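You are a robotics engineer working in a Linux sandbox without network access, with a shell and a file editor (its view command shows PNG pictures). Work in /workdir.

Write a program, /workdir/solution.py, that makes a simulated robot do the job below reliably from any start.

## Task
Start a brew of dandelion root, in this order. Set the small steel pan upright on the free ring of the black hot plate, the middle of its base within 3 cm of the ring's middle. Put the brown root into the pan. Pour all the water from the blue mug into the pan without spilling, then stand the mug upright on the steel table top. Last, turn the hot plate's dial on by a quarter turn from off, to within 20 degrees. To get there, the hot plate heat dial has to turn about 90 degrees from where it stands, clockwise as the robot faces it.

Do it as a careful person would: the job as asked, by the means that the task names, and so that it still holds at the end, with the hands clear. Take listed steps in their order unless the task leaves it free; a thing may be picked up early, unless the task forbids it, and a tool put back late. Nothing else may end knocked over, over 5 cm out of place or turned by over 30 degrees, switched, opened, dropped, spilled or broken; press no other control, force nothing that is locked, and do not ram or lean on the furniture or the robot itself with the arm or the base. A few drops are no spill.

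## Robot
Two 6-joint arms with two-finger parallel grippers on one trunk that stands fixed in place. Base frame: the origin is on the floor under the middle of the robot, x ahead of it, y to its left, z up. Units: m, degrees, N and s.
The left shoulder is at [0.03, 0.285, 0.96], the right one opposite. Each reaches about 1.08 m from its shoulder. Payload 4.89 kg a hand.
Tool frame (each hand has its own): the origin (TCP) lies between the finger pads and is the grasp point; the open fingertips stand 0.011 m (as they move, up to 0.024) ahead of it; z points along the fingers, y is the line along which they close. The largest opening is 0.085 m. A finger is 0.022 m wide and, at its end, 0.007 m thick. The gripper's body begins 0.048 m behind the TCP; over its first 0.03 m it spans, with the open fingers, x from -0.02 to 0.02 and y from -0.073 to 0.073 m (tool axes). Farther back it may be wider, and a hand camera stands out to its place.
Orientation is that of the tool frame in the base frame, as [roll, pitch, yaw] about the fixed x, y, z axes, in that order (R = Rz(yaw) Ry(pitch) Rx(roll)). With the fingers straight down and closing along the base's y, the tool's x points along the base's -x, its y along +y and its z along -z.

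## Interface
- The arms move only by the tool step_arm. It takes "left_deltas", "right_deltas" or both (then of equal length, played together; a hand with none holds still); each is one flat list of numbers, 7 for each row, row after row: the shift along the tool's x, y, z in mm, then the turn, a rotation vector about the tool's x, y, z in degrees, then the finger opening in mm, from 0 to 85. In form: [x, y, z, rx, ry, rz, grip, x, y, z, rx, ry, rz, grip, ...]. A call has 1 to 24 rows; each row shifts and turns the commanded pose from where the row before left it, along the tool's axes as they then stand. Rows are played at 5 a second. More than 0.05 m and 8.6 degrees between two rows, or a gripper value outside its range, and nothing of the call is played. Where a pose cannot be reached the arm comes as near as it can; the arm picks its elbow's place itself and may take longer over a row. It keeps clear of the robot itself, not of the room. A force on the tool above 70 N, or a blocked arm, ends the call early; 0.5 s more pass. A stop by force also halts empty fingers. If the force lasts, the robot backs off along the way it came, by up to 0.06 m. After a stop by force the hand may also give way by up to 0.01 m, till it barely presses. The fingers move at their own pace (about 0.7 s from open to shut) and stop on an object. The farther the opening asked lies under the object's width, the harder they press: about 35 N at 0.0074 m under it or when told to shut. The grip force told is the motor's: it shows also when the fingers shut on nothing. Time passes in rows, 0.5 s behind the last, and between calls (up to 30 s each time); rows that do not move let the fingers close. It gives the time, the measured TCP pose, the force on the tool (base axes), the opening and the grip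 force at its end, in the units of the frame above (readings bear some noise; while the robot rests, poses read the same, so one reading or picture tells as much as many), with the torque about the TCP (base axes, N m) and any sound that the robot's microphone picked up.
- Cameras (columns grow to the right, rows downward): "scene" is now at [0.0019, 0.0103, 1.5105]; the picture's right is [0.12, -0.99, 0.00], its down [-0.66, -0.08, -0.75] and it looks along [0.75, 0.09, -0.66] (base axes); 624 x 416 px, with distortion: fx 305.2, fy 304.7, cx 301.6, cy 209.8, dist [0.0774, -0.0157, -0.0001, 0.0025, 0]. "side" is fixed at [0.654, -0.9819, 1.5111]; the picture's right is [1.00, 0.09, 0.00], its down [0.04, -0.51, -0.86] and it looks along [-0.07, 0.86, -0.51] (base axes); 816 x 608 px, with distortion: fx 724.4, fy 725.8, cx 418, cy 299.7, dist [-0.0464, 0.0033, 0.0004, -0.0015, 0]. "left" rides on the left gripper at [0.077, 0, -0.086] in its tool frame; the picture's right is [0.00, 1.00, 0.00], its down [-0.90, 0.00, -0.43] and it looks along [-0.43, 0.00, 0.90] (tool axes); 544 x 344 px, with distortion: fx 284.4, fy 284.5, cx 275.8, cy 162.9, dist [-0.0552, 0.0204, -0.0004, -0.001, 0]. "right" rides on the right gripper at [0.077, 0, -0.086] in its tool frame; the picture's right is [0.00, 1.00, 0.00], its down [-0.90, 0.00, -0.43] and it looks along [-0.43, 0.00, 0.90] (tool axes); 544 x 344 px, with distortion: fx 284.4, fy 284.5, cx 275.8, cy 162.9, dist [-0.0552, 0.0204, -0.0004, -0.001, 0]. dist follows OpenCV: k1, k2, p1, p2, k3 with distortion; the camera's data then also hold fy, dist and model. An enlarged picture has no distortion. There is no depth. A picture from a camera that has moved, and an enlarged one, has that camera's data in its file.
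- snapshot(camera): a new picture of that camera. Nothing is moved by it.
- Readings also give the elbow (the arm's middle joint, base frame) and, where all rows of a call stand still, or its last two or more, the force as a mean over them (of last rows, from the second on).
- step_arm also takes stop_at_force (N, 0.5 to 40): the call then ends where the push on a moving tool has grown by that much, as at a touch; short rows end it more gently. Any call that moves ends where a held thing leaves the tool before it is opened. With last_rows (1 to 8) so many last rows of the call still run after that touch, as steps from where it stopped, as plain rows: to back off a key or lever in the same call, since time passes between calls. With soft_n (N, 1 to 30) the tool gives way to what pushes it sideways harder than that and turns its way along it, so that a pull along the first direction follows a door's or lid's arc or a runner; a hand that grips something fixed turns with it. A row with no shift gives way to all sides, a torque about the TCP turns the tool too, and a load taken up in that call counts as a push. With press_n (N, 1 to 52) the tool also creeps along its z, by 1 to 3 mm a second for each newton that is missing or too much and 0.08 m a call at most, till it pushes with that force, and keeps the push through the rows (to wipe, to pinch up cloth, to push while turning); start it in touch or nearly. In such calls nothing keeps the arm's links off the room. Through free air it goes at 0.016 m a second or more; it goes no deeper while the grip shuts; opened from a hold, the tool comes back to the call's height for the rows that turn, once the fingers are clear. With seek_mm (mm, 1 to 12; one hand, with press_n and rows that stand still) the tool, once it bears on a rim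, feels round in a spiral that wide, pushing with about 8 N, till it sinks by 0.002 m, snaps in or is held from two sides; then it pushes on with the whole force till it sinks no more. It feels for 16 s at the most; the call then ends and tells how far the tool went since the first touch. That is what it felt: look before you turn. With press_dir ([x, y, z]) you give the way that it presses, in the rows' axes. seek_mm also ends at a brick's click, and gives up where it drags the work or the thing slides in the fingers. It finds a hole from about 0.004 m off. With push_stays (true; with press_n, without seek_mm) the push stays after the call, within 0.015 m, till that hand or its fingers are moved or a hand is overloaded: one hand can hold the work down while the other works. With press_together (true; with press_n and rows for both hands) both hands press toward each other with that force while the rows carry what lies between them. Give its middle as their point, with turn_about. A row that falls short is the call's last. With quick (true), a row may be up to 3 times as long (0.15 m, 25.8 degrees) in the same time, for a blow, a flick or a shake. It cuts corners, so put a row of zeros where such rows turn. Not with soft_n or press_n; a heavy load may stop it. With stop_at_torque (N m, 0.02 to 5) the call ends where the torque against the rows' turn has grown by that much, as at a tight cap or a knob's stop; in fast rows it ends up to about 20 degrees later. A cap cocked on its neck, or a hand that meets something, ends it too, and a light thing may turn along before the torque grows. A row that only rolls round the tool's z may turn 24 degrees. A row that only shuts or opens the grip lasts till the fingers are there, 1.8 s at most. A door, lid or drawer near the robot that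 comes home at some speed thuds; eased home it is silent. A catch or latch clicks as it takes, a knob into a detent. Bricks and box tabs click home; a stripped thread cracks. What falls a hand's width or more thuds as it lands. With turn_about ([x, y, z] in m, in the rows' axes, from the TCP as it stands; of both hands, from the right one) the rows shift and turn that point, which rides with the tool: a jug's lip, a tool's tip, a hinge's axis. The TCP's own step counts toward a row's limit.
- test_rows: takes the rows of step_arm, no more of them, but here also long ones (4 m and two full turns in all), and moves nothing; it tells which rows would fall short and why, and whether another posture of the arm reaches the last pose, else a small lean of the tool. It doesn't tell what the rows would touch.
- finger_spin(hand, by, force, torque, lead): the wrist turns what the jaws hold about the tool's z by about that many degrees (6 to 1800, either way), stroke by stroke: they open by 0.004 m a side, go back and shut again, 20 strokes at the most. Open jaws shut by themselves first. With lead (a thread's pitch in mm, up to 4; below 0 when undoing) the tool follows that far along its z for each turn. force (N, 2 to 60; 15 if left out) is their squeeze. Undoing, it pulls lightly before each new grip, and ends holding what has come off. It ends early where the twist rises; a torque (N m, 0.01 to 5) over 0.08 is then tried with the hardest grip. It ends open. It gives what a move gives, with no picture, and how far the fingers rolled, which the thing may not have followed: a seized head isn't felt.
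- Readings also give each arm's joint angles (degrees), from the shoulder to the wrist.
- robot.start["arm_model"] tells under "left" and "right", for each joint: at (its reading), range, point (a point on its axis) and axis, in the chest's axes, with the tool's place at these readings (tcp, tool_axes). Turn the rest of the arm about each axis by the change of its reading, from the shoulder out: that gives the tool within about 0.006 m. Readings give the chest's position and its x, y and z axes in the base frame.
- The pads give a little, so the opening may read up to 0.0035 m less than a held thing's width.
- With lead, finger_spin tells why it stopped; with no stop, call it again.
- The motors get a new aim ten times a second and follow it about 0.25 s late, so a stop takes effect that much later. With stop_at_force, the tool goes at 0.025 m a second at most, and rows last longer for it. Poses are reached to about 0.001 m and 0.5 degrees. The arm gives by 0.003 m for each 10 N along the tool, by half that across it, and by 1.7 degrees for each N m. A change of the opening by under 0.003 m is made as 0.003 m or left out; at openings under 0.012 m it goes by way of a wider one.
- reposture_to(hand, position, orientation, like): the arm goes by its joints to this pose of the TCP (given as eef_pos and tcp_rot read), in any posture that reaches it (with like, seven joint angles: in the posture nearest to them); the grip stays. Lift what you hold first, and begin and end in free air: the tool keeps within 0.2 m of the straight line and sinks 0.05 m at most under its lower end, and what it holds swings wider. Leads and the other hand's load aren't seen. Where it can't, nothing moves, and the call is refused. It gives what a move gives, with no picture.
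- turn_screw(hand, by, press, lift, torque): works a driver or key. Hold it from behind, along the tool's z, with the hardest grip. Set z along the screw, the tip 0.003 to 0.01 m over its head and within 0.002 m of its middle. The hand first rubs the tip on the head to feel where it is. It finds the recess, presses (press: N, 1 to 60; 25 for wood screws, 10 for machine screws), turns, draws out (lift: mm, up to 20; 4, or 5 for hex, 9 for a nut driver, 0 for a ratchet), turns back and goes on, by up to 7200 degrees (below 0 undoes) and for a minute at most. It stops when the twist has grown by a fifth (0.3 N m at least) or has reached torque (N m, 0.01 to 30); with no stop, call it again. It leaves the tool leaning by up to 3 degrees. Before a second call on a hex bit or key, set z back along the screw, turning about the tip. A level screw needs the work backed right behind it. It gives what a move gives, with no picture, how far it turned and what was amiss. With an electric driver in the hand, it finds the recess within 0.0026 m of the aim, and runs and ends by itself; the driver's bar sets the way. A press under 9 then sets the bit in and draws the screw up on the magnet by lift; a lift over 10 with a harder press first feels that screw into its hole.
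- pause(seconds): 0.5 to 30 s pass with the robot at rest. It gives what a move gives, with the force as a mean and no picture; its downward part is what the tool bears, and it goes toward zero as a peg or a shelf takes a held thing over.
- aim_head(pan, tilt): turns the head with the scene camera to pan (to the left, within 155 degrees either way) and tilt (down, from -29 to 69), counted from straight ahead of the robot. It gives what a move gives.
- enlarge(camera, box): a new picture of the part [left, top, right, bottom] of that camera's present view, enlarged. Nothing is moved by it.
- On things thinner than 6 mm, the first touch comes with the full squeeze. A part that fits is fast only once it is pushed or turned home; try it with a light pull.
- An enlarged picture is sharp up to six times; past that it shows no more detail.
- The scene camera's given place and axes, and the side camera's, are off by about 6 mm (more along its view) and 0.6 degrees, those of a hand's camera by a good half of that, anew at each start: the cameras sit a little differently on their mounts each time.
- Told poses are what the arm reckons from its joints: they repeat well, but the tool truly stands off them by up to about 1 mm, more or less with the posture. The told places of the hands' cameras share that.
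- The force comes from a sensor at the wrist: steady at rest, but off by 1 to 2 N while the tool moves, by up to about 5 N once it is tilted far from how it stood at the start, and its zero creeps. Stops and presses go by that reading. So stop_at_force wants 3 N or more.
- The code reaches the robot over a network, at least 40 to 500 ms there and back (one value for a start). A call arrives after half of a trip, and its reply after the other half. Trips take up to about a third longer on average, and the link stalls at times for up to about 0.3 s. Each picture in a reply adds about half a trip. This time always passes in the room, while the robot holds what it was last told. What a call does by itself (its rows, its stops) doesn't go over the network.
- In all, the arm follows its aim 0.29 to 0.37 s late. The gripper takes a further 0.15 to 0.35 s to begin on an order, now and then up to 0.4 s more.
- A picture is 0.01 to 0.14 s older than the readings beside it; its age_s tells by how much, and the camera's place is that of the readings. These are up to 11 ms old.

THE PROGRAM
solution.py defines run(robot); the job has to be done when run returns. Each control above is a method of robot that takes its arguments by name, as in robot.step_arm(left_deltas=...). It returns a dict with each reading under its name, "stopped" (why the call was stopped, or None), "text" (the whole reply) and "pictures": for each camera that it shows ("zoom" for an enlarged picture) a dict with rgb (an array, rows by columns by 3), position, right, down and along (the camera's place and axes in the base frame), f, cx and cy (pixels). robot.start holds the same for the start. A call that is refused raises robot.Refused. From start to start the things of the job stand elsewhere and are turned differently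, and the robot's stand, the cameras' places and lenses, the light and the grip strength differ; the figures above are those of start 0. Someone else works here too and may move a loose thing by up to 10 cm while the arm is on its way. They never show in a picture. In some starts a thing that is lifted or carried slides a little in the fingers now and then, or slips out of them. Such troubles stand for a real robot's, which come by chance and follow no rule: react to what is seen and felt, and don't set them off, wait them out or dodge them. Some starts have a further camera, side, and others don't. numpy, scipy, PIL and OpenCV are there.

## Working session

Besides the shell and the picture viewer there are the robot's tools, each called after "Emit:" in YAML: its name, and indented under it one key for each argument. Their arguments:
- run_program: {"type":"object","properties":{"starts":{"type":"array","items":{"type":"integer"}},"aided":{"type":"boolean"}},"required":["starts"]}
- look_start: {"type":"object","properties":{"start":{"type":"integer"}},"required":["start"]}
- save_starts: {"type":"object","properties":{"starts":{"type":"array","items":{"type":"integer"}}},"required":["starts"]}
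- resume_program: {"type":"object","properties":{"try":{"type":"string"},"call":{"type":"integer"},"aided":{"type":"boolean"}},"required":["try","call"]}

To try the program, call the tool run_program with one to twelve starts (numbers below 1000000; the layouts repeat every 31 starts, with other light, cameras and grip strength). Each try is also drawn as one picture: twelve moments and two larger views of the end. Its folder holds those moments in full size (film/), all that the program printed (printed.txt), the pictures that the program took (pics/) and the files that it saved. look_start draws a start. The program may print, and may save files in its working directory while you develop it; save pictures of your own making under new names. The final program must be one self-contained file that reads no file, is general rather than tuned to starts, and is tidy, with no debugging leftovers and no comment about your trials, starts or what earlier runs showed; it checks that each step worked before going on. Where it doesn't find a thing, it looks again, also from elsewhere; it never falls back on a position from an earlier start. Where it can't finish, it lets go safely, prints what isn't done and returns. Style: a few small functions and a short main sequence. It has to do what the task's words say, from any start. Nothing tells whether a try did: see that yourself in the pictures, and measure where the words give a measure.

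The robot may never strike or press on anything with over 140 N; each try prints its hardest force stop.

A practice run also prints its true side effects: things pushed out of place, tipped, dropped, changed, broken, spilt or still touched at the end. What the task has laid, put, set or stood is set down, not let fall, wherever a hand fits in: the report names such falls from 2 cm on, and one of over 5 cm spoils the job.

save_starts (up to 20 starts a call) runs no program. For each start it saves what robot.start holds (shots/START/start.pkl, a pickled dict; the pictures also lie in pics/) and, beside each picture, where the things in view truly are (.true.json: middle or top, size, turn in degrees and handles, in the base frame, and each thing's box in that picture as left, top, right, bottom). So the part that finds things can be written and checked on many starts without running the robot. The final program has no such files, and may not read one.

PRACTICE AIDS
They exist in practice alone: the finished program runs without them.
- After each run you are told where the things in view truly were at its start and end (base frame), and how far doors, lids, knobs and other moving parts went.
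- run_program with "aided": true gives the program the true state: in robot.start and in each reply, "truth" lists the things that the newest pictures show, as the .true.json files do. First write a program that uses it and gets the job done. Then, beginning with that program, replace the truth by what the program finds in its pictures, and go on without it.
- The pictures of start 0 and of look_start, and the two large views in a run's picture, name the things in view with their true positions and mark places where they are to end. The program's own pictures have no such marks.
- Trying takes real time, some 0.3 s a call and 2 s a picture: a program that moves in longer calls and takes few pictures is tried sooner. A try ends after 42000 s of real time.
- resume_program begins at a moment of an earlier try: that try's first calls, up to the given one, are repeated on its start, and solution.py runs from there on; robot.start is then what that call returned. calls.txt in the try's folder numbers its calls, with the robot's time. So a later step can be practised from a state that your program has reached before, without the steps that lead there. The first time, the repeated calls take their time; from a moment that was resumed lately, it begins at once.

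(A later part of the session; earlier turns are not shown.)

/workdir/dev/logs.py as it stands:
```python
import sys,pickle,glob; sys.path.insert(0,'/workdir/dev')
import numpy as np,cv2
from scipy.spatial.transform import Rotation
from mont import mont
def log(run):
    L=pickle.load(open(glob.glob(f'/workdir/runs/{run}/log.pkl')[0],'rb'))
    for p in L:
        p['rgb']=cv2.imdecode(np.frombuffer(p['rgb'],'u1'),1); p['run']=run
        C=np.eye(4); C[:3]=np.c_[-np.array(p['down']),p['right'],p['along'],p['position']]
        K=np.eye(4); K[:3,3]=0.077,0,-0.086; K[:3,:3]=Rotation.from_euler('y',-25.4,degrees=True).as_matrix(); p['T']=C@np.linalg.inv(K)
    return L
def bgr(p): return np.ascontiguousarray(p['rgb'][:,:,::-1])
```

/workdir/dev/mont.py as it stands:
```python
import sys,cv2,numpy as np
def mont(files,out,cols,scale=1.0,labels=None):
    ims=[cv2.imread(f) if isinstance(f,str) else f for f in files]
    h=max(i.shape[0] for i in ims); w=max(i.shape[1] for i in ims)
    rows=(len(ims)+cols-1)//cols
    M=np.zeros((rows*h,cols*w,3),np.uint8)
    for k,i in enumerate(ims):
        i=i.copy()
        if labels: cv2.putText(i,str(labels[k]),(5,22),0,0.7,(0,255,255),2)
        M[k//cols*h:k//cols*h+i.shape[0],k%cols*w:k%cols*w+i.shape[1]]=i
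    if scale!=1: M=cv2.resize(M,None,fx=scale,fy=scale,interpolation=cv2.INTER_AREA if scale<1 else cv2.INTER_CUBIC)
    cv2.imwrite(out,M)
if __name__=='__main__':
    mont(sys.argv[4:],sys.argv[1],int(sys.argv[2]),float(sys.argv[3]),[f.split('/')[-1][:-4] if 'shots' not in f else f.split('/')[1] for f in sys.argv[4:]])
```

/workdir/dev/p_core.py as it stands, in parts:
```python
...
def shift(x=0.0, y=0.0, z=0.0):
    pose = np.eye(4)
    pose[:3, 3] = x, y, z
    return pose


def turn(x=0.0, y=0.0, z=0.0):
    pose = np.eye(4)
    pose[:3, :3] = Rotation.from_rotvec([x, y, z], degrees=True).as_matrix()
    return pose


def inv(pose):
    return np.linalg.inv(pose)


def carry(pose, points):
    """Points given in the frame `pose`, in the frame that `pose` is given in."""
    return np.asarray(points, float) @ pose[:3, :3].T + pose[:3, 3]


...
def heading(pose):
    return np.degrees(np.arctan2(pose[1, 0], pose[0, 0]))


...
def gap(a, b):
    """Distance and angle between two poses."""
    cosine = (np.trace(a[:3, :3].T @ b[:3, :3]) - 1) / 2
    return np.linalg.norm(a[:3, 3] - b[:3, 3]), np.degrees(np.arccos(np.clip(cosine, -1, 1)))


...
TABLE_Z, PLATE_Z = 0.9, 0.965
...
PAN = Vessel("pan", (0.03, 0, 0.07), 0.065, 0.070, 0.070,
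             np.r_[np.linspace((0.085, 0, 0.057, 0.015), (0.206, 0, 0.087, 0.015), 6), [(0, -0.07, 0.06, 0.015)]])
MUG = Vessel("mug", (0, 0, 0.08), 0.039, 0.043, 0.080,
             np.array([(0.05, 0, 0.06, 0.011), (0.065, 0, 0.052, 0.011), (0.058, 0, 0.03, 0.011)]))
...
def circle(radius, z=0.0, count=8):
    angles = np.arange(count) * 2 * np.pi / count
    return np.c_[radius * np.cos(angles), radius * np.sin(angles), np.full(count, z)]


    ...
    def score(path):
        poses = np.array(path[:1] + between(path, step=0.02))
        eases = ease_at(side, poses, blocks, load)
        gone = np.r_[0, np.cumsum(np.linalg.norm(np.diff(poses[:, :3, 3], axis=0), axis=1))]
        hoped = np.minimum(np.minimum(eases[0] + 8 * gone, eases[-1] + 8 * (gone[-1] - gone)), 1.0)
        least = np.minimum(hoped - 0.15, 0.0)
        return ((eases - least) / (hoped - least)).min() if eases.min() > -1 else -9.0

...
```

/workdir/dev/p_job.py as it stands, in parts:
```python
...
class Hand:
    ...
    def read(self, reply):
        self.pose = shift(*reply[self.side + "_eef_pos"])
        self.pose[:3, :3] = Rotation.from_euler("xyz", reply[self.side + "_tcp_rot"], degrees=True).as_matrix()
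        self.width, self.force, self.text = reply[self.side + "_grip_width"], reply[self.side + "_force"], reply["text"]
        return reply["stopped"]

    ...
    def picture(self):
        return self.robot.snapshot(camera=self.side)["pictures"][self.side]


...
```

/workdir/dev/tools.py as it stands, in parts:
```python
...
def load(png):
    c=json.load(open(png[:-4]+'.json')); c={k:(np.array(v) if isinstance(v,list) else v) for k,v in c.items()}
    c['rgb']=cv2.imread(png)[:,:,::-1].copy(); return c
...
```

View /tmp/m.png

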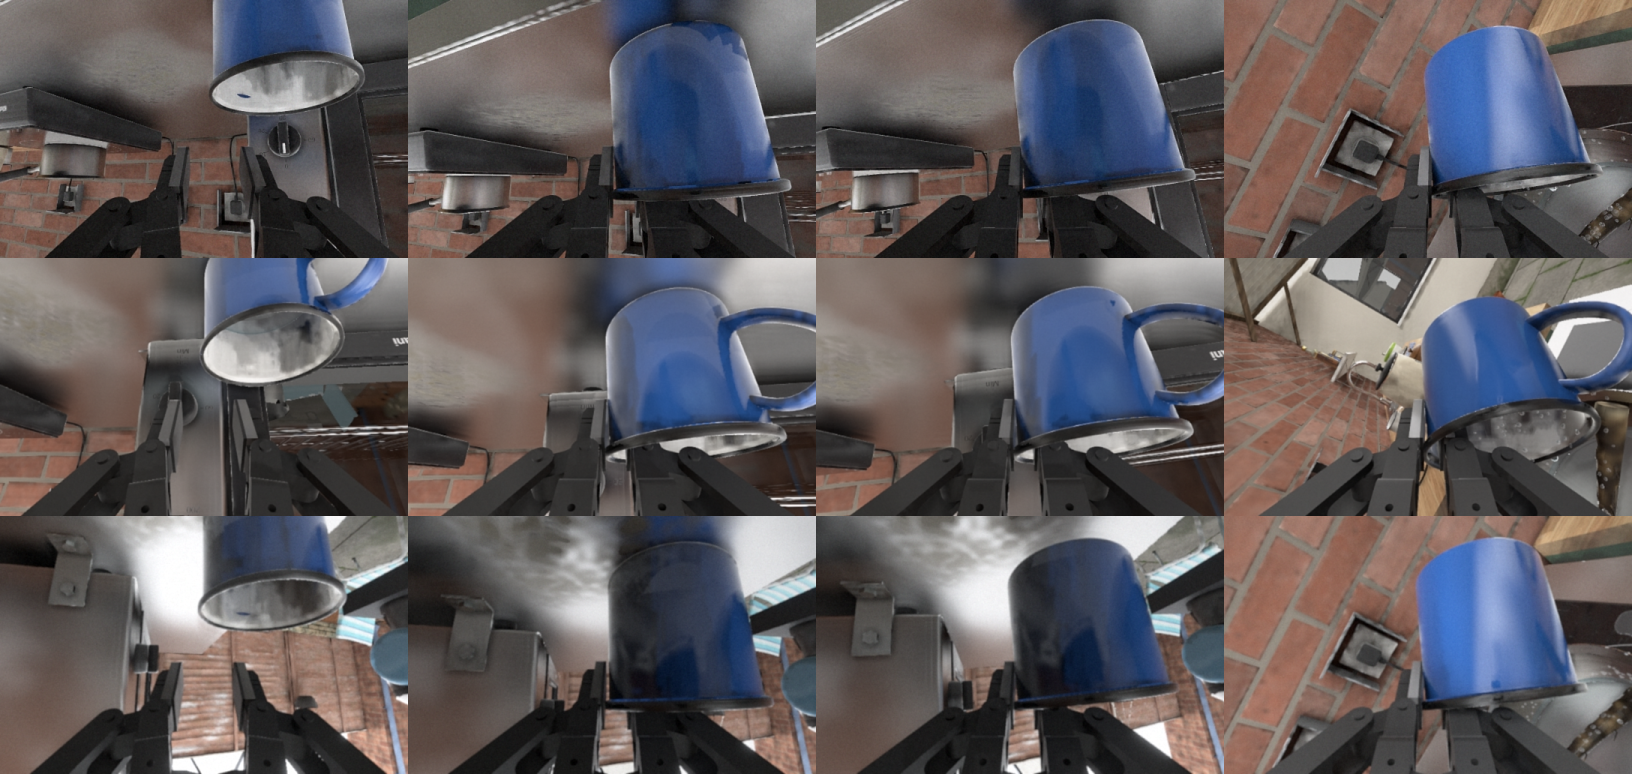

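```bash
cd /workdir/dev; python - <<'E'
from logs import *
out=[]
for run in ('010_start25','010_start29','010_start9'):
    L=log(run)
    if run=='010_start25': print([(i,p['where'].replace('picture<','')) for i,p in enumerate(L)])
    g=lambda w,k=0:bgr([p for p in L if p['where'].endswith(w)][k])
    out+=[g('views<find_plate'),g('spot<locate<set_pan'),g('views<locate<set_pan'),g('hover<pinch<move_vessel<set_pan')]
cv2.imwrite('/tmp/m.png',np.vstack([np.hstack([cv2.resize(o,(476,301),interpolation=cv2.INTER_AREA) for o in out[i:i+4]]) for i in range(0,12,4)]))
E
```

```text
[(0, 'sweep<find_plate'), (1, 'views<find_plate'), (2, 'views<spot<locate<set_pan'), (3, 'views<locate<set_pan'), (4, 'hover<pinch<move_vessel<set_pan'), (5, 'views<locate<set_pan'), (6, 'hover<pinch<move_vessel<set_pan'), (7, 'pinch<move_vessel<set_pan'), (8, 'pinch<move_vessel<set_pan'), (9, 'stand<move_vessel<set_pan'), (10, 'views<locate<move_vessel<set_pan'), (11, 'views<spot<locate<add_root'), (12, 'views<locate<add_root'), (13, 'hover<add_root'), (14, 'add_root'), (15, 'add_root'), (16, 'views<locate<add_root'), (17, 'views<locate<pour_water'), (18, 'hover<pinch<pour_water'), (19, 'pinch<pour_water'), (20, 'pinch<pour_water'), (21, 'pour_water'), (22, 'stand<pour_water'), (23, 'views<locate<pour_water'), (24, 'views<turn_dial'), (25, 'views<turn_dial')]
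```

View /tmp/m.png

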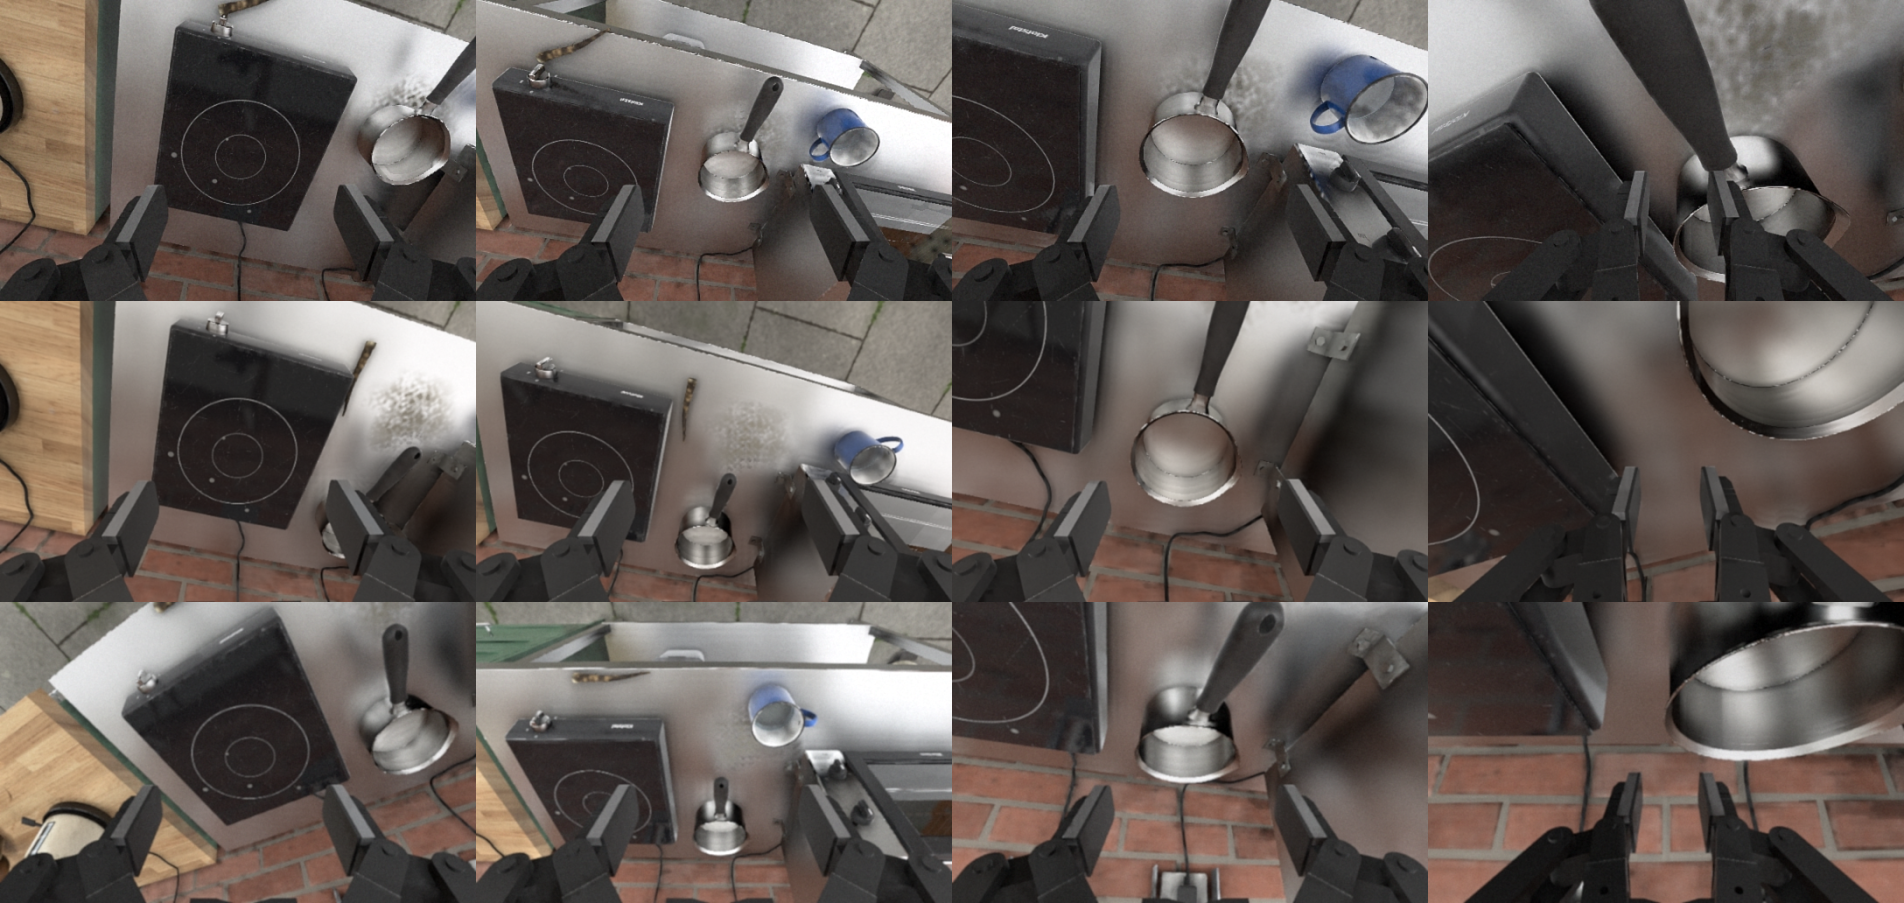

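```bash
cd /workdir/dev; python - <<'E'
from logs import *
out=[]
for run in ('010_start25','010_start29','010_start9'):
    L=log(run)
    g=lambda w,k=0:bgr([p for p in L if p['where'].endswith(w)][k])
    c=lambda im,w=300,h=210:cv2.resize(im[163-h//2:163+h//2,276-w//2:276+w//2],(380,266),interpolation=cv2.INTER_CUBIC)
    out+=[c(g('views<locate<add_root')),c(g('hover<add_root'),460,322),c(g('views<locate<add_root',-1)),c(g('views<turn_dial'),120,84),c(g('views<turn_dial',-1),120,84)]
cv2.imwrite('/tmp/m.png',np.vstack([np.hstack(out[i:i+5]) for i in range(0,15,5)]))
E
```

```text
(no output)
```

View /tmp/m.png

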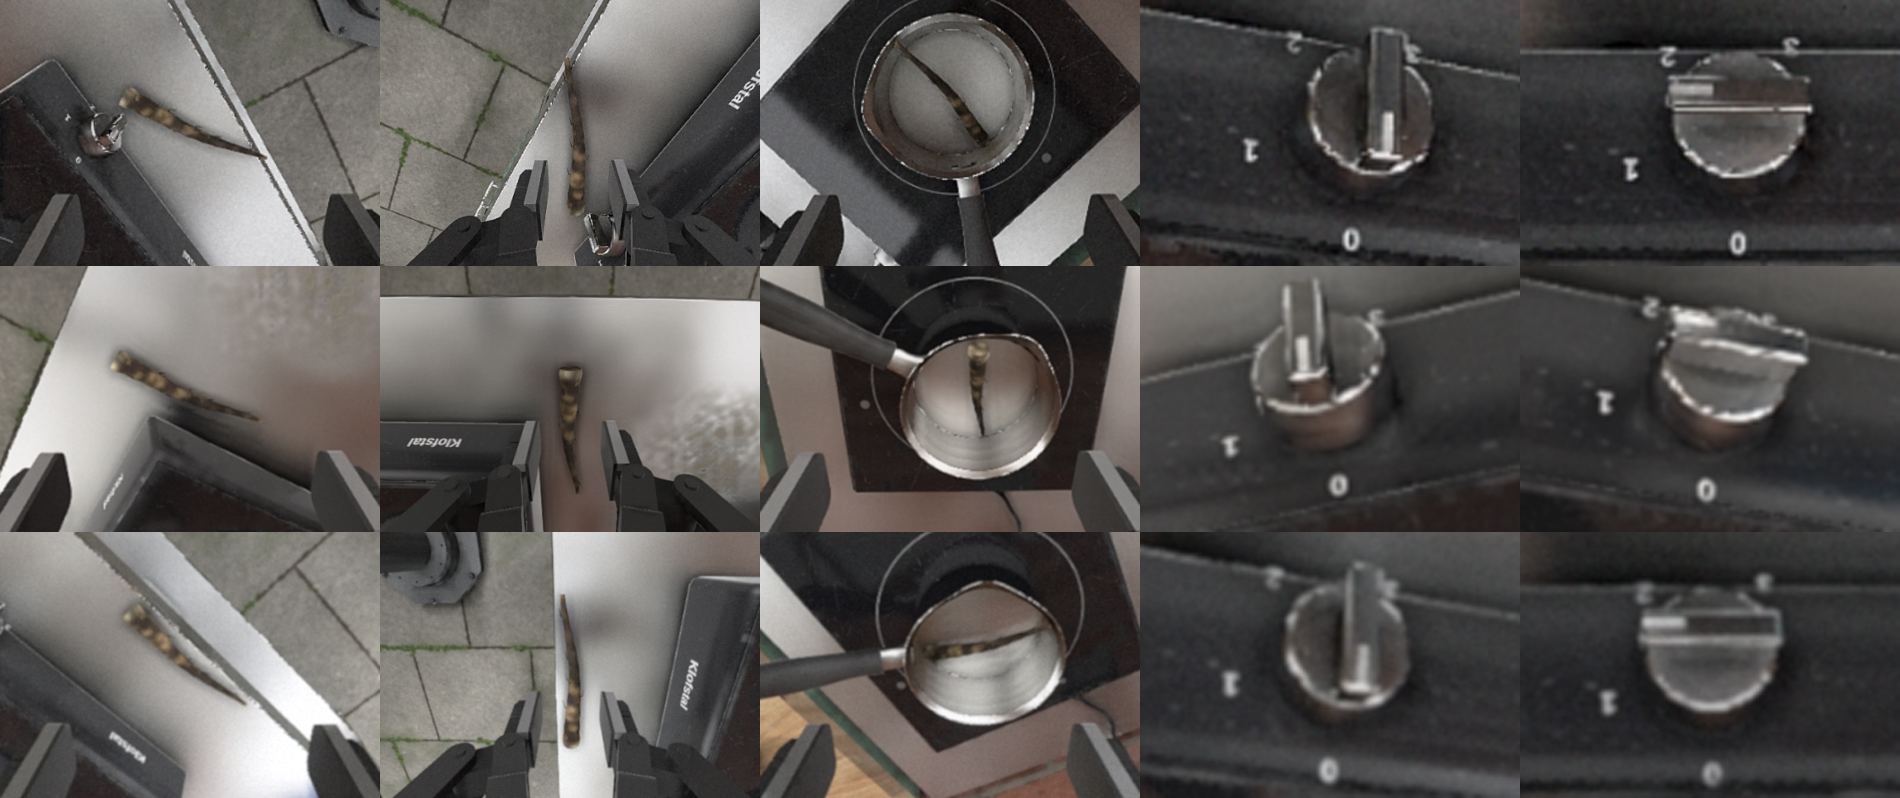

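```bash
cd /workdir/dev; cat > p_see.py <<'E'


# ---------------------------------------------------------------- seeing: models of the things are matched to pictures


def blur(image, sigma):
    return cv2.GaussianBlur(image, (0, 0), sigma)


class View:
    """A picture, as the features by which things are told: edges, darkness, blue and yellow."""

    def __init__(self, picture, fingers=()):
        self.picture, self.eye = picture, np.array(picture["position"])
        self.axes = np.array([picture["right"], picture["down"], picture["along"]])
        logs = np.log(blur(picture["rgb"].astype("f4"), 0.7) + 25)
        red, green, blue = logs.transpose(2, 0, 1)
        self.dark, self.blue, self.yellow = -logs.mean(2), blue - np.maximum(red, green), blur(np.minimum(red, green) - blue, 0.8)
        self.seen = np.pad(np.ones(np.subtract(red.shape, 4), "f4"), 2)
        for *centre, radius in fingers:
            spot, size = self.pixels(centre), radius * self.scale(centre)
            cv2.circle(self.seen, (int(spot.real), int(spot.imag)), int(size), 0, -1)
        down, right = np.gradient(logs, axis=(0, 1))
        slope = np.mean((right + 1j * down) ** 2, axis=2)  # squared, so that light-to-dark counts like dark-to-light
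        size = np.sqrt(np.abs(slope))
        edges = slope / (size + 1e-6) / (blur(size, 4) + 0.015)
        self.edges = blur(edges.real, 1.0) + 1j * blur(edges.imag, 1.0)

    def scale(self, points):
        """Pixels to the metre at these points."""
        return self.picture["f"] / np.maximum((points - self.eye) @ self.axes[2], 0.01)

    def pixels(self, points):
        """Where points show, as column + 1j * row."""
        camera, local = self.picture, (points - self.eye) @ self.axes.T
        x, y = (np.clip(local[..., k] / np.maximum(local[..., 2], 1e-3), -1.5, 1.5) for k in (0, 1))
        (k1, k2, p1, p2, k3), r2 = camera.get("dist", [0] * 5), x * x + y * y
        bulge = 1 + r2 * (k1 + r2 * (k2 + r2 * k3)) + 2 * (p1 * y + p2 * x)
        return (camera["cx"] + camera["f"] * (x * bulge + p2 * r2)
                + 1j * (camera["cy"] + camera.get("fy", camera["f"]) * (y * bulge + p1 * r2)))

    def at(self, image, pixels):
        return image[np.clip(pixels.imag + 0.5, 0, image.shape[0] - 1).astype(int),
                     np.clip(pixels.real + 0.5, 0, image.shape[1] - 1).astype(int)]

    def spots(self, height, step):
        """The points at this height that show at every so many pixels."""
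        rows, columns = np.mgrid[0:self.seen.shape[0]:step, 0:self.seen.shape[1]:step].reshape(2, -1)
        camera = self.picture
        rays = np.c_[columns - camera["cx"], rows - camera["cy"], np.full(len(rows), camera["f"])] @ self.axes
        rays = rays[rays[:, 2] < -0.25 * camera["f"]]
        return self.eye + rays * (height - self.eye[2]) / rays[:, 2:]

    def mean(self, values, pixels):
        """The mean over what isn't hidden, scaled down where much is."""
        seen = self.at(self.seen, pixels)
        return (values * seen).sum(-1) / np.maximum(seen.sum(-1), 0.6 * seen.shape[-1])

    def outline(self, poses, *lines):
        """For each pose, how well the picture's edges follow these lines of a model."""
        traces = [self.pixels(placed(poses, line)) for line in lines]
        middles = np.hstack([(trace[:, 1:] + trace[:, :-1]) / 2 for trace in traces])
        courses = np.hstack([np.diff(trace) for trace in traces]) + 1e-9
        return self.mean(np.minimum(-(self.at(self.edges, middles) * courses.conj() / courses).real, 1.5), middles)

    def rod(self, feature, poses, line, radii, cap):
        """For each pose, by how much a rod along this line stands out in a feature from what lies on both sides of it."""
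        points = placed(poses, line)
        trace = self.pixels(points)
        course, half = np.gradient(trace, axis=1) + 1e-9, radii * self.scale(points)
        across = 1j * course / np.abs(course)
        inside = np.mean([self.at(feature, trace + across * half * k) for k in (-0.6, 0, 0.6)], 0)
        left, right = (self.at(feature, trace + across * (1.15 * half + 2.5) * k) for k in (-1, 1))
        return self.mean(np.clip((inside - 0.75 * np.maximum(left, right) - 0.25 * np.minimum(left, right)) / cap, -1, 1), trace)


def placed(poses, points):
    return np.asarray(points, float) @ poses[:, :3, :3].transpose(0, 2, 1) + poses[:, None, :3, 3]


def nudges(x=0, y=0, z=0, roll=0, pitch=0, yaw=0):
    """Every combination of these shifts and turns, as poses."""
    table = np.stack(np.meshgrid(x, y, z, roll, pitch, yaw), -1).reshape(-1, 6).astype(float)
    poses = np.tile(np.eye(4), (len(table), 1, 1))
    poses[:, :3, 3], poses[:, :3, :3] = table[:, :3], Rotation.from_rotvec(table[:, 3:], degrees=True).as_matrix()
    return poses


def upright_at(points):
    poses = np.tile(np.eye(4), (len(points), 1, 1))
    poses[:, :3, 3] = points
    return poses


def peaks(score, poses, count, apart=0.012):
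    """The best few of these poses that aren't next to a better one."""
    scores = np.concatenate([[]] + [score(poses[k:k + 5000]) for k in range(0, len(poses), 5000)])
    while count and len(poses):
        best, count = poses[scores.argmax()], count - 1
        yield best
        far = np.linalg.norm(poses[:, :3, 3] - best[:3, 3], axis=1) > apart
        poses, scores = poses[far], scores[far]


def refine(score, pose, pivot=np.eye(4), **reach):
    """The best pose within this reach of the given one, as (score, pose)."""
    for part in (1, 0.25, 0.08):
        poses = pose @ pivot @ nudges(**{way: np.linspace(-far, far, 9) * part for way, far in reach.items()}) @ inv(pivot)
        scores = score(poses)
        pose = poses[scores.argmax()]
    return scores.max(), pose


def best_heading(score, pose):
    return next(peaks(score, pose @ nudges(yaw=np.arange(0, 360, 2)), 1))


def hoop(radius, z, count=32):
    return circle(radius, z, count)[[*range(count), 0]]


PLATE_TOP = [np.linspace((*a, PLATE_Z), (*b, PLATE_Z), 17) for a, b in (
    ((-0.176, -0.14), (0.143, -0.14)), ((0.143, -0.14), (0.143, 0.14)),
    ((0.143, 0.14), (-0.176, 0.14)), ((-0.176, 0.14), (-0.176, -0.14)))]


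def find_plate(view):
    """The hot plate's frame, by the two circles of its ring and the outline of its top."""
    def ring(poses):
        return view.outline(poses, hoop(0.104, PLATE_Z), hoop(0.044, PLATE_Z, 16))

    def whole(poses):
        return np.sqrt(np.maximum(ring(poses), 0) * np.maximum(view.outline(poses, *PLATE_TOP), 0))

    spots = view.spots(PLATE_Z, 2) * (1, 1, 0)
    spots = spots[np.linalg.norm(spots, axis=1) < 1.3]
    found = [refine(whole, best_heading(whole, refine(ring, pose, x=0.006, y=0.006)[1]), x=0.003, y=0.003, yaw=3)
             for pose in peaks(ring, upright_at(spots), 5)]
    return max(found, key=first, default=(0, None))
E
cat > e_base.py <<'E'
import sys,time,os,glob; sys.path.insert(0,'/workdir/dev')
exec(''.join(open('/workdir/dev/%s.py'%p).read() for p in('p_core','p_plan','p_see')))
from logs import log,bgr
import pickle
def _seen(picture, name): return next((t for t in picture['truth'] if t['name'] == name), None)
NAMES = {'pan': 'milk pan', 'mug': 'enamel mug', 'root': 'dandelion root'}
def tpose(name,p):
    t=_seen(p,NAMES[name])
    if not t: return None
    dx, dy = {'pan': (-0.075, 0.003), 'mug': (-0.016, 0), 'root': (0, 0)}[name]
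    z = t['foot_top_z'][0] + (0.007 if name == 'root' else 0)
    return shift(*t['centre'][:2], z) @ turn(z=t['yaw']) @ shift(dx, dy)
def tplate(L):
    for p in L:
      for t in p['truth']:
        if t['name'] == 'hot plate heat dial':
            return shift(*t['centre'][:2]) @ turn(z=round(np.degrees(np.arctan2(-t['axis'][1], -t['axis'][0])))) @ shift(0.196, 0.08)
def runs(*pats):
    return [os.path.basename(r) for pat in pats for r in sorted(glob.glob('/workdir/runs/'+pat)) if os.path.exists(r+'/log.pkl')]
def err(a,b):
    d=inv(b)@a; return '(%4.1f %4.1f %4.1f)'%(d[0,3]*1000,d[1,3]*1000,heading(d))
def draw(im,view,pose,*lines,col=(0,255,0),k=1):
    for l in lines:
        for q in view.pixels(carry(pose,l)): cv2.circle(im,(int((q.real+.5)*k),int((q.imag+.5)*k)),1,col,-1)
E
cat > e_plate.py <<'E'
from e_base import *
for r in runs('009_*','010_*'):
    L=log(r); T=tplate(L); line=r
    for p in L:
        if 'find_plate' in p['where']:
            t0=time.time(); s,P=find_plate(View(p)); line+=' | %s %.2f %s %.1fs'%(p['cam'],s,err(P,T) if P is not None else None,time.time()-t0)
    print(line)
E
python e_plate.py
```

```text
009_start0 | zoom 1.23 (-12.7 14.1 -0.3) 0.4s | right 1.33 (-1.0  1.4 -0.1) 0.3s
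009_start1 | zoom 1.18 (-3.9 -14.6 -0.0) 0.3s | right 1.40 (-3.4  4.8  0.4) 0.4s
009_start2 | zoom 1.20 ( 4.5  0.1  0.6) 0.3s | right 1.35 (-5.4 -1.7 -0.5) 0.3s
009_start3 | zoom 1.21 (-3.3 -0.5 -0.4) 0.3s | right 1.18 ( 0.6  0.3 -0.2) 0.3s
010_start0 | zoom 1.23 (-12.7 14.1 -0.3) 0.3s | right 1.19 (-5.5  2.3  0.0) 0.3s
010_start14 | zoom 0.42 (54.2 779.2 -46.4) 0.3s | right 1.20 ( 0.9  4.3  0.4) 0.3s
010_start18 | zoom 1.15 ( 9.2 -10.2 -0.3) 0.3s | right 1.34 (-5.1 -2.5 -0.1) 0.3s
010_start2 | zoom 1.20 ( 4.5  0.1  0.6) 0.3s | right 1.32 (-6.7  0.0 -0.2) 0.3s
010_start20 | zoom 1.25 (-3.1 -6.5 -0.1) 0.3s | right 1.32 ( 0.4 -2.2 -0.1) 0.3s
010_start25 | zoom 1.19 ( 4.5 -2.2 -0.8) 0.3s | right 1.29 (-5.2  4.6  0.1) 0.3s
010_start27 | zoom 1.17 ( 4.3 13.9 -0.4) 0.3s | left 1.34 ( 0.2 -2.4 -0.1) 0.3s
010_start28 | zoom 1.25 (10.1  6.1  0.3) 0.3s | right 1.19 (-4.5  1.8 -0.1) 0.3s
010_start29 | zoom 0.47 (77.7 814.9 -45.0) 0.3s | right 1.27 (-4.2 -1.8  0.3) 0.3s
010_start3 | zoom 1.23 (-3.0 -0.4 -0.2) 0.3s | right 1.28 (-0.2 -1.4  0.2) 0.3s
010_start7 | zoom 1.16 (14.2 -0.2 -0.1) 0.3s | right 1.34 (-1.0 -1.1  0.2) 0.3s
010_start9 | zoom 1.18 (16.2  7.5  0.6) 0.3s | right 1.18 ( 0.7 -2.3 -0.5) 0.3s
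```

```bash
cd /workdir/dev; cat >> p_see.py <<'E'


RIM_EDGES = {"pan": (hoop(0.0695, 0.069), hoop(0.0645, 0.069)), "mug": (hoop(0.0435, 0.078), hoop(0.0385, 0.078))}
PAN_HANDLE = np.linspace((0.1, 0, 0.061), (0.205, 0, 0.087), 12), np.interp(range(12), (0, 8, 11), (0.009, 0.014, 0.012))
MUG_HANDLE = carry(shift(0.049, 0, 0.045) @ turn(x=90), circle(0.022, count=16)[[4, 3, 2, 1, 0, 15]]), 0.0045


def find_vessel(view, vessel, spots):
    """A vessel that stands on one of these spots, by its rim and handle, as (score, pose)."""
    def rim(poses):
        return view.outline(poses, *RIM_EDGES[vessel.name])

    def handle(poses):
        return view.rod(view.dark, poses, *PAN_HANDLE, 0.35) if vessel is PAN else view.rod(view.blue, poses, *MUG_HANDLE, 0.25)

    found = []
    for pose in peaks(rim, upright_at(spots), 8):
        score, pose = refine(rim, pose, x=0.005, y=0.005)
        pose = best_heading(handle, pose)
        wall = np.sort(view.at(view.blue, view.pixels(carry(pose, circle(MUG.wall, 0.04, 24)))))[-8:].mean()
        found.append((score, handle(pose[None])[0], wall, pose))
    return found
E
cat > e_ves.py <<'E'
from e_base import *
import collections
def spots_for(view,T,z,hz,step=2):
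    s=view.spots(z+hz,step)-(0,0,hz); l=carry(inv(T),s)
    return s[(l[:,0]>-0.3)&(l[:,0]<0.28)&(l[:,1]>-0.3)&(l[:,1]<0.8)]
if __name__=='__main__':
  R=[]
  for r in runs('009_*','010_*'):
    L=log(r); T=tplate(L)
    for i,p in enumerate(L):
        if not p['where'].startswith('views') or 'dial' in p['where']: continue
        v=View(p)
        for ves in (PAN,MUG):
            t=tpose(ves.name,p); z=PLATE_Z if t is not None and t[2,3]>0.95 else TABLE_Z
            vis=t is not None and v.at(v.seen,v.pixels(carry(t,hoop(ves.rim,ves.height)))).min()>0
            for c in find_vessel(v,ves,spots_for(v,T,z,ves.height)):
                d=gap(c[3],t) if t is not None else (9,0)
                R.append((r,i,p['where'],ves.name,vis,*c[:3],*d,(inv(t)@c[3]) if t is not None else None))
  pickle.dump(R,open('/tmp/R.pkl','wb'))
  import matplotlib; matplotlib.use('Agg'); import matplotlib.pyplot as plt
E
python -c "import matplotlib" 2>&1; sed -i '$d' e_ves.py; time python e_ves.py; cat > e_rep.py <<'E'
import pickle,numpy as np
R=pickle.load(open('/tmp/R.pkl','rb')); q=lambda a:np.percentile(a,[0,5,25,50,75,95,99,100]).round(2)
for n in('pan','mug'):
    G=[r for r in R if r[3]==n and r[4] and r[8]<0.012]; F=[r for r in R if r[3]==n and r[8]>0.05]
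    print(n,'visible',len({r[:2] for r in R if r[3]==n and r[4]}),'found',len({r[:2] for r in G}))
    for k,m in((5,'rim'),(6,'handle'),(7,'wall')): print('  ',m,q([r[k] for r in G]),'false',q([r[k] for r in F]))
    print('   dist',q([r[8]*1000 for r in G]),'ang',q([r[9] for r in G]),'bias',np.mean([r[10][:2,3] for r in G if r[9]<10],0).round(4))
E
python e_rep.py
```

```text
Traceback (most recent call last):
  File "<string>", line 1, in <module>
    import matplotlib
ModuleNotFoundError: No module named 'matplotlib'
pan visible 0 found 0
real	0m1.666s
user	0m1.772s
sys	0m0.051s
Traceback (most recent call last):
  File "/workdir/dev/e_rep.py", line 6, in <module>
    for k,m in((5,'rim'),(6,'handle'),(7,'wall')): print('  ',m,q([r[k] for r in G]),'false',q([r[k] for r in F]))
                                                                ~^^^^^^^^^^^^^^^^^^^
  File "/workdir/dev/e_rep.py", line 2, in <lambda>
    R=pickle.load(open('/tmp/R.pkl','rb')); q=lambda a:np.percentile(a,[0,5,25,50,75,95,99,100]).round(2)
                                                       ~~~~~~~~~~~~~^^^^^^^^^^^^^^^^^^^^^^^^^^^^
IndexError: index -1 is out of bounds for axis 0 with size 0
```

```bash
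cd /workdir/dev; sed -i "s/p\['where'\].startswith('views')/'views' in p['where']/" e_ves.py; time python e_ves.py; python e_rep.py
```

```text
pan visible 91 found 88
   rim [0.43 0.54 0.66 0.73 0.81 0.9  0.93 1.01] false [0.22 0.28 0.33 0.4  0.48 0.59 0.68 0.81]
   handle [0.13 0.22 0.39 0.53 0.89 1.   1.   1.  ] false [0.01 0.11 0.2  0.28 0.4  0.59 0.89 1.  ]
   wall [-0.07 -0.05 -0.04 -0.03 -0.02 -0.    0.    0.01] false [-0.41 -0.21 -0.08 -0.01  0.02  0.05  0.21  0.25]
   dist [ 0.23  1.77  3.95  6.    8.31 11.34 11.93 11.98] ang [  0.     0.     1.     2.    10.75 134.1  154.14 171.  ] bias [-0.0003 -0.0004]
mug visible 79 found 72
   rim [0.5  0.61 0.77 0.87 0.94 1.03 1.06 1.06] false [0.25 0.33 0.4  0.46 0.52 0.69 1.15 1.24]
   handle [0.01 0.05 0.21 0.47 0.64 0.81 0.92 0.93] false [0.01 0.03 0.06 0.09 0.14 0.26 0.37 0.58]
   wall [-0.02 -0.    0.02  0.15  0.23  0.29  0.37  0.37] false [-0.42 -0.14 -0.06 -0.01  0.01  0.04  0.22  0.31]
   dist [ 0.06  1.18  2.95  5.01  6.77  9.77 11.74 11.77] ang [  0.    0.    1.    3.    5.   65.  174.6 179. ] bias [0.0011 0.0009]
real	1m17.454s
user	1m4.596s
sys	0m12.833s
```

```bash
cd /workdir/dev; cat > e_show.py <<'E'
from e_base import *
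def crop(p,v,centre,rad,size=310):
    c=v.pixels(centre); h=rad*v.scale(centre); k=size/(2*h)
    M=np.array([[k,0,size/2-k*c.real],[0,k,size/2-k*c.imag]])
    im=cv2.warpAffine(bgr(p),M,(size,size),flags=cv2.INTER_CUBIC)
    def dr(pose,*lines,col=(0,255,0)):
        for l in lines:
            for q in v.pixels(carry(pose,l)): cv2.circle(im,(int(round(k*q.real+M[0,2])),int(round(k*q.imag+M[1,2]))),1,col,-1)
    return im,dr
def sheet(ims,cols=6,out='/tmp/m.png'):
    ims=ims+[ims[0]*0]*(-len(ims)%cols); cv2.imwrite(out,np.vstack([np.hstack(ims[i:i+cols]) for i in range(0,len(ims),cols)]))
def label(im,t): cv2.putText(im,t,(3,14),0,0.45,(0,255,255),1)
if __name__=='__main__':
  R=pickle.load(open('/tmp/R.pkl','rb')); ims=[]
  for n,ves,rad in (('pan',PAN,0.16),('mug',MUG,0.085)):
    G=[r for r in R if r[3]==n and r[4] and r[8]<0.012]
    G=sorted(G,key=lambda r:r[6])
    for r in G[:3]+[G[10],G[25],G[-5]]:
        p=log(r[0])[r[1]]; v=View(p); t=tpose(n,p); P=t@r[10]
        im,dr=crop(p,v,carry(t,(0.07*(n=='pan'),0,0.06)),rad); H=(PAN_HANDLE if n=='pan' else MUG_HANDLE)[0]
        dr(P,RIM_EDGES[n][0],H); dr(t,H,col=(0,0,255)); label(im,'%s %d %.2f %.2f %.2f'%(r[0][4:],r[1],*r[5:8])); ims.append(im)
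  sheet(ims)
E
python e_show.py
```

```text
(no output)
```

View /tmp/m.png

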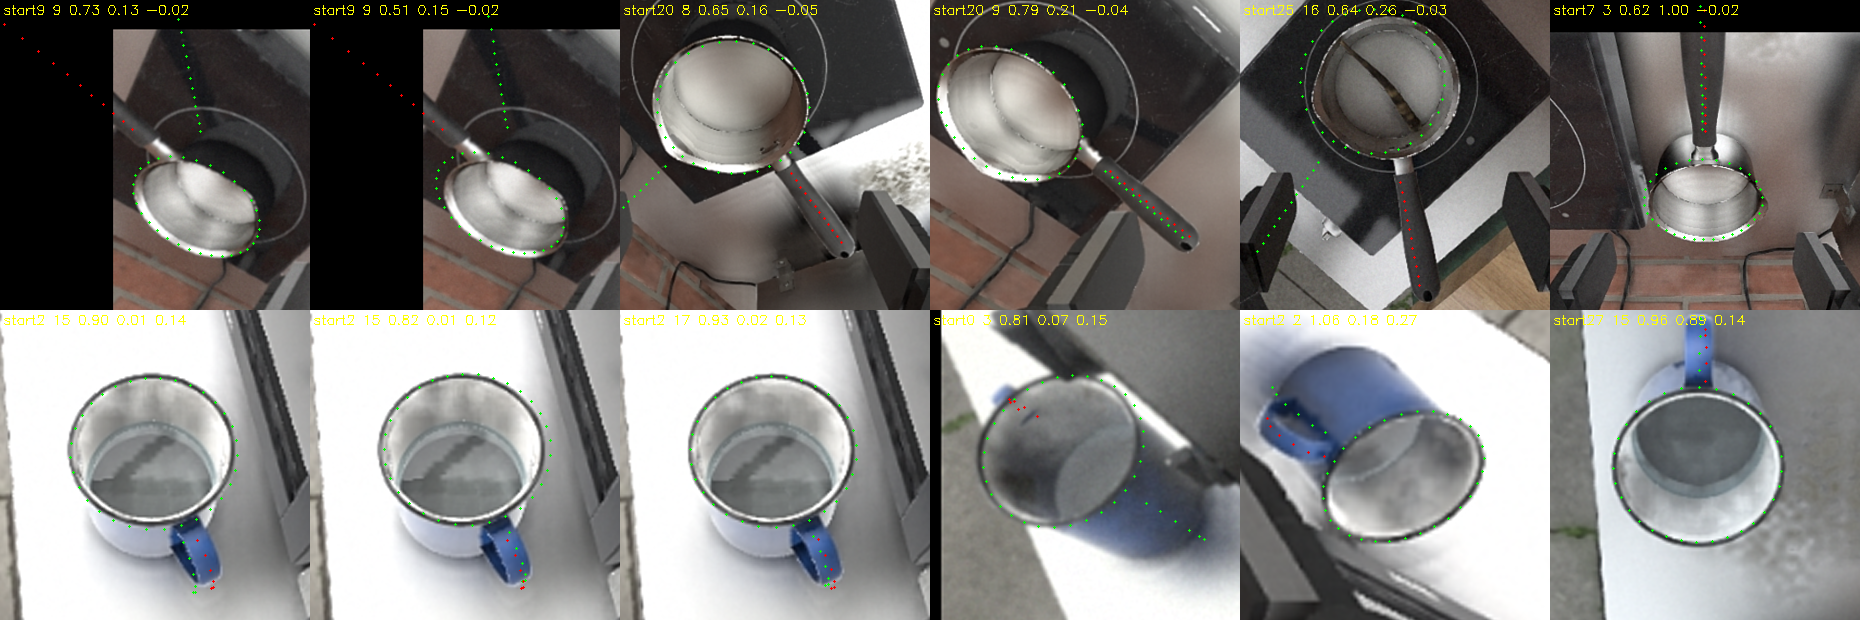

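```bash
cd /workdir/dev; cat > e_prof.py <<'E'
from e_show import *
np.set_printoptions(linewidth=200,precision=2,suppress=True)
D={'pan':[],'mug':[]}
for r in runs('009_*','010_*'):
    for p in log(r):
        if not p['where'].startswith('picture<views<locate'): continue
        v=None
        for ves in (PAN,MUG):
            t=tpose(ves.name,p)
            if t is None or np.linalg.norm(carry(t,ves.middle)-p['position'])>0.33: continue
            v=v or View(p)
            if v.at(v.seen,v.pixels(carry(t,hoop(ves.rim,ves.height)))).min()==0: continue
            s,P=refine(lambda P:v.outline(P,*RIM_EDGES[ves.name]),t,x=0.008,y=0.008); D[ves.name].append((p,v,t,P))
ims=[]
for ves in (PAN,MUG):
    L=D[ves.name]; print(ves.name,len(L))
    rs=ves.rim+np.arange(-0.012,0.004,0.001)
    print(rs*1000); print(np.array([np.mean([v.outline(P[None],hoop(r,ves.height-0.001,64))[0] for p,v,t,P in L]) for r in rs]))
    A=[];B=[]
    for p,v,t,P in L:
        d=carry(t,(0,0,ves.height))-v.eye; A.append(d[:2]/-d[2]); B.append((P-t)[:2,3])
    A=np.array(A);B=np.array(B); k=(A*B).sum()/(A*A).sum(); print('true height = model +',k,'rms',np.sqrt(((B-k*A)**2).sum(1).mean()))
    if ves is PAN:
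        X,Y=np.meshgrid(np.arange(-0.08,0.23,0.0005),np.arange(-0.08,0.08,0.0005)); Z=np.where(X>0.072,0.058+(X-0.09)*0.25,0.069)
    else:
        X,Y=np.meshgrid(np.arange(-0.06,0.095,0.00025),np.arange(-0.04,0.04,0.00025)); Z=np.where(X>0.044,0.058,0.079)
    S=[];E=[]
    for p,v,t,P in L:
        px=v.pixels(carry(P,np.stack([X,Y,Z],-1))); S.append(v.at(bgr(p),px)); E.append(np.abs(v.at(v.edges,px)))
    ims+=[np.median(S,0).astype('u1'),cv2.cvtColor(np.clip(np.mean(E,0)*200,0,255).astype('u1'),8)]
cv2.imwrite('/tmp/m.png',np.vstack([np.hstack([i[:320,:620] for i in ims[:2]]),np.hstack([i[:320,:620] for i in ims[2:]])]))
E
python e_prof.py
```

```text
pan 50
[58. 59. 60. 61. 62. 63. 64. 65. 66. 67. 68. 69. 70. 71. 72. 73.]
[0.27 0.28 0.3  0.35 0.43 0.52 0.58 0.6  0.64 0.73 0.87 0.99 0.98 0.83 0.62 0.44]
true height = model + 0.0013704610207744294 rms 0.004800505657733138
mug 41
[31. 32. 33. 34. 35. 36. 37. 38. 39. 40. 41. 42. 43. 44. 45. 46.]
[0.14 0.14 0.16 0.17 0.2  0.26 0.38 0.55 0.73 0.91 1.09 1.24 1.25 1.09 0.79 0.5 ]
true height = model + 1.0575515887838295e-05 rms 0.004339422561417936
```

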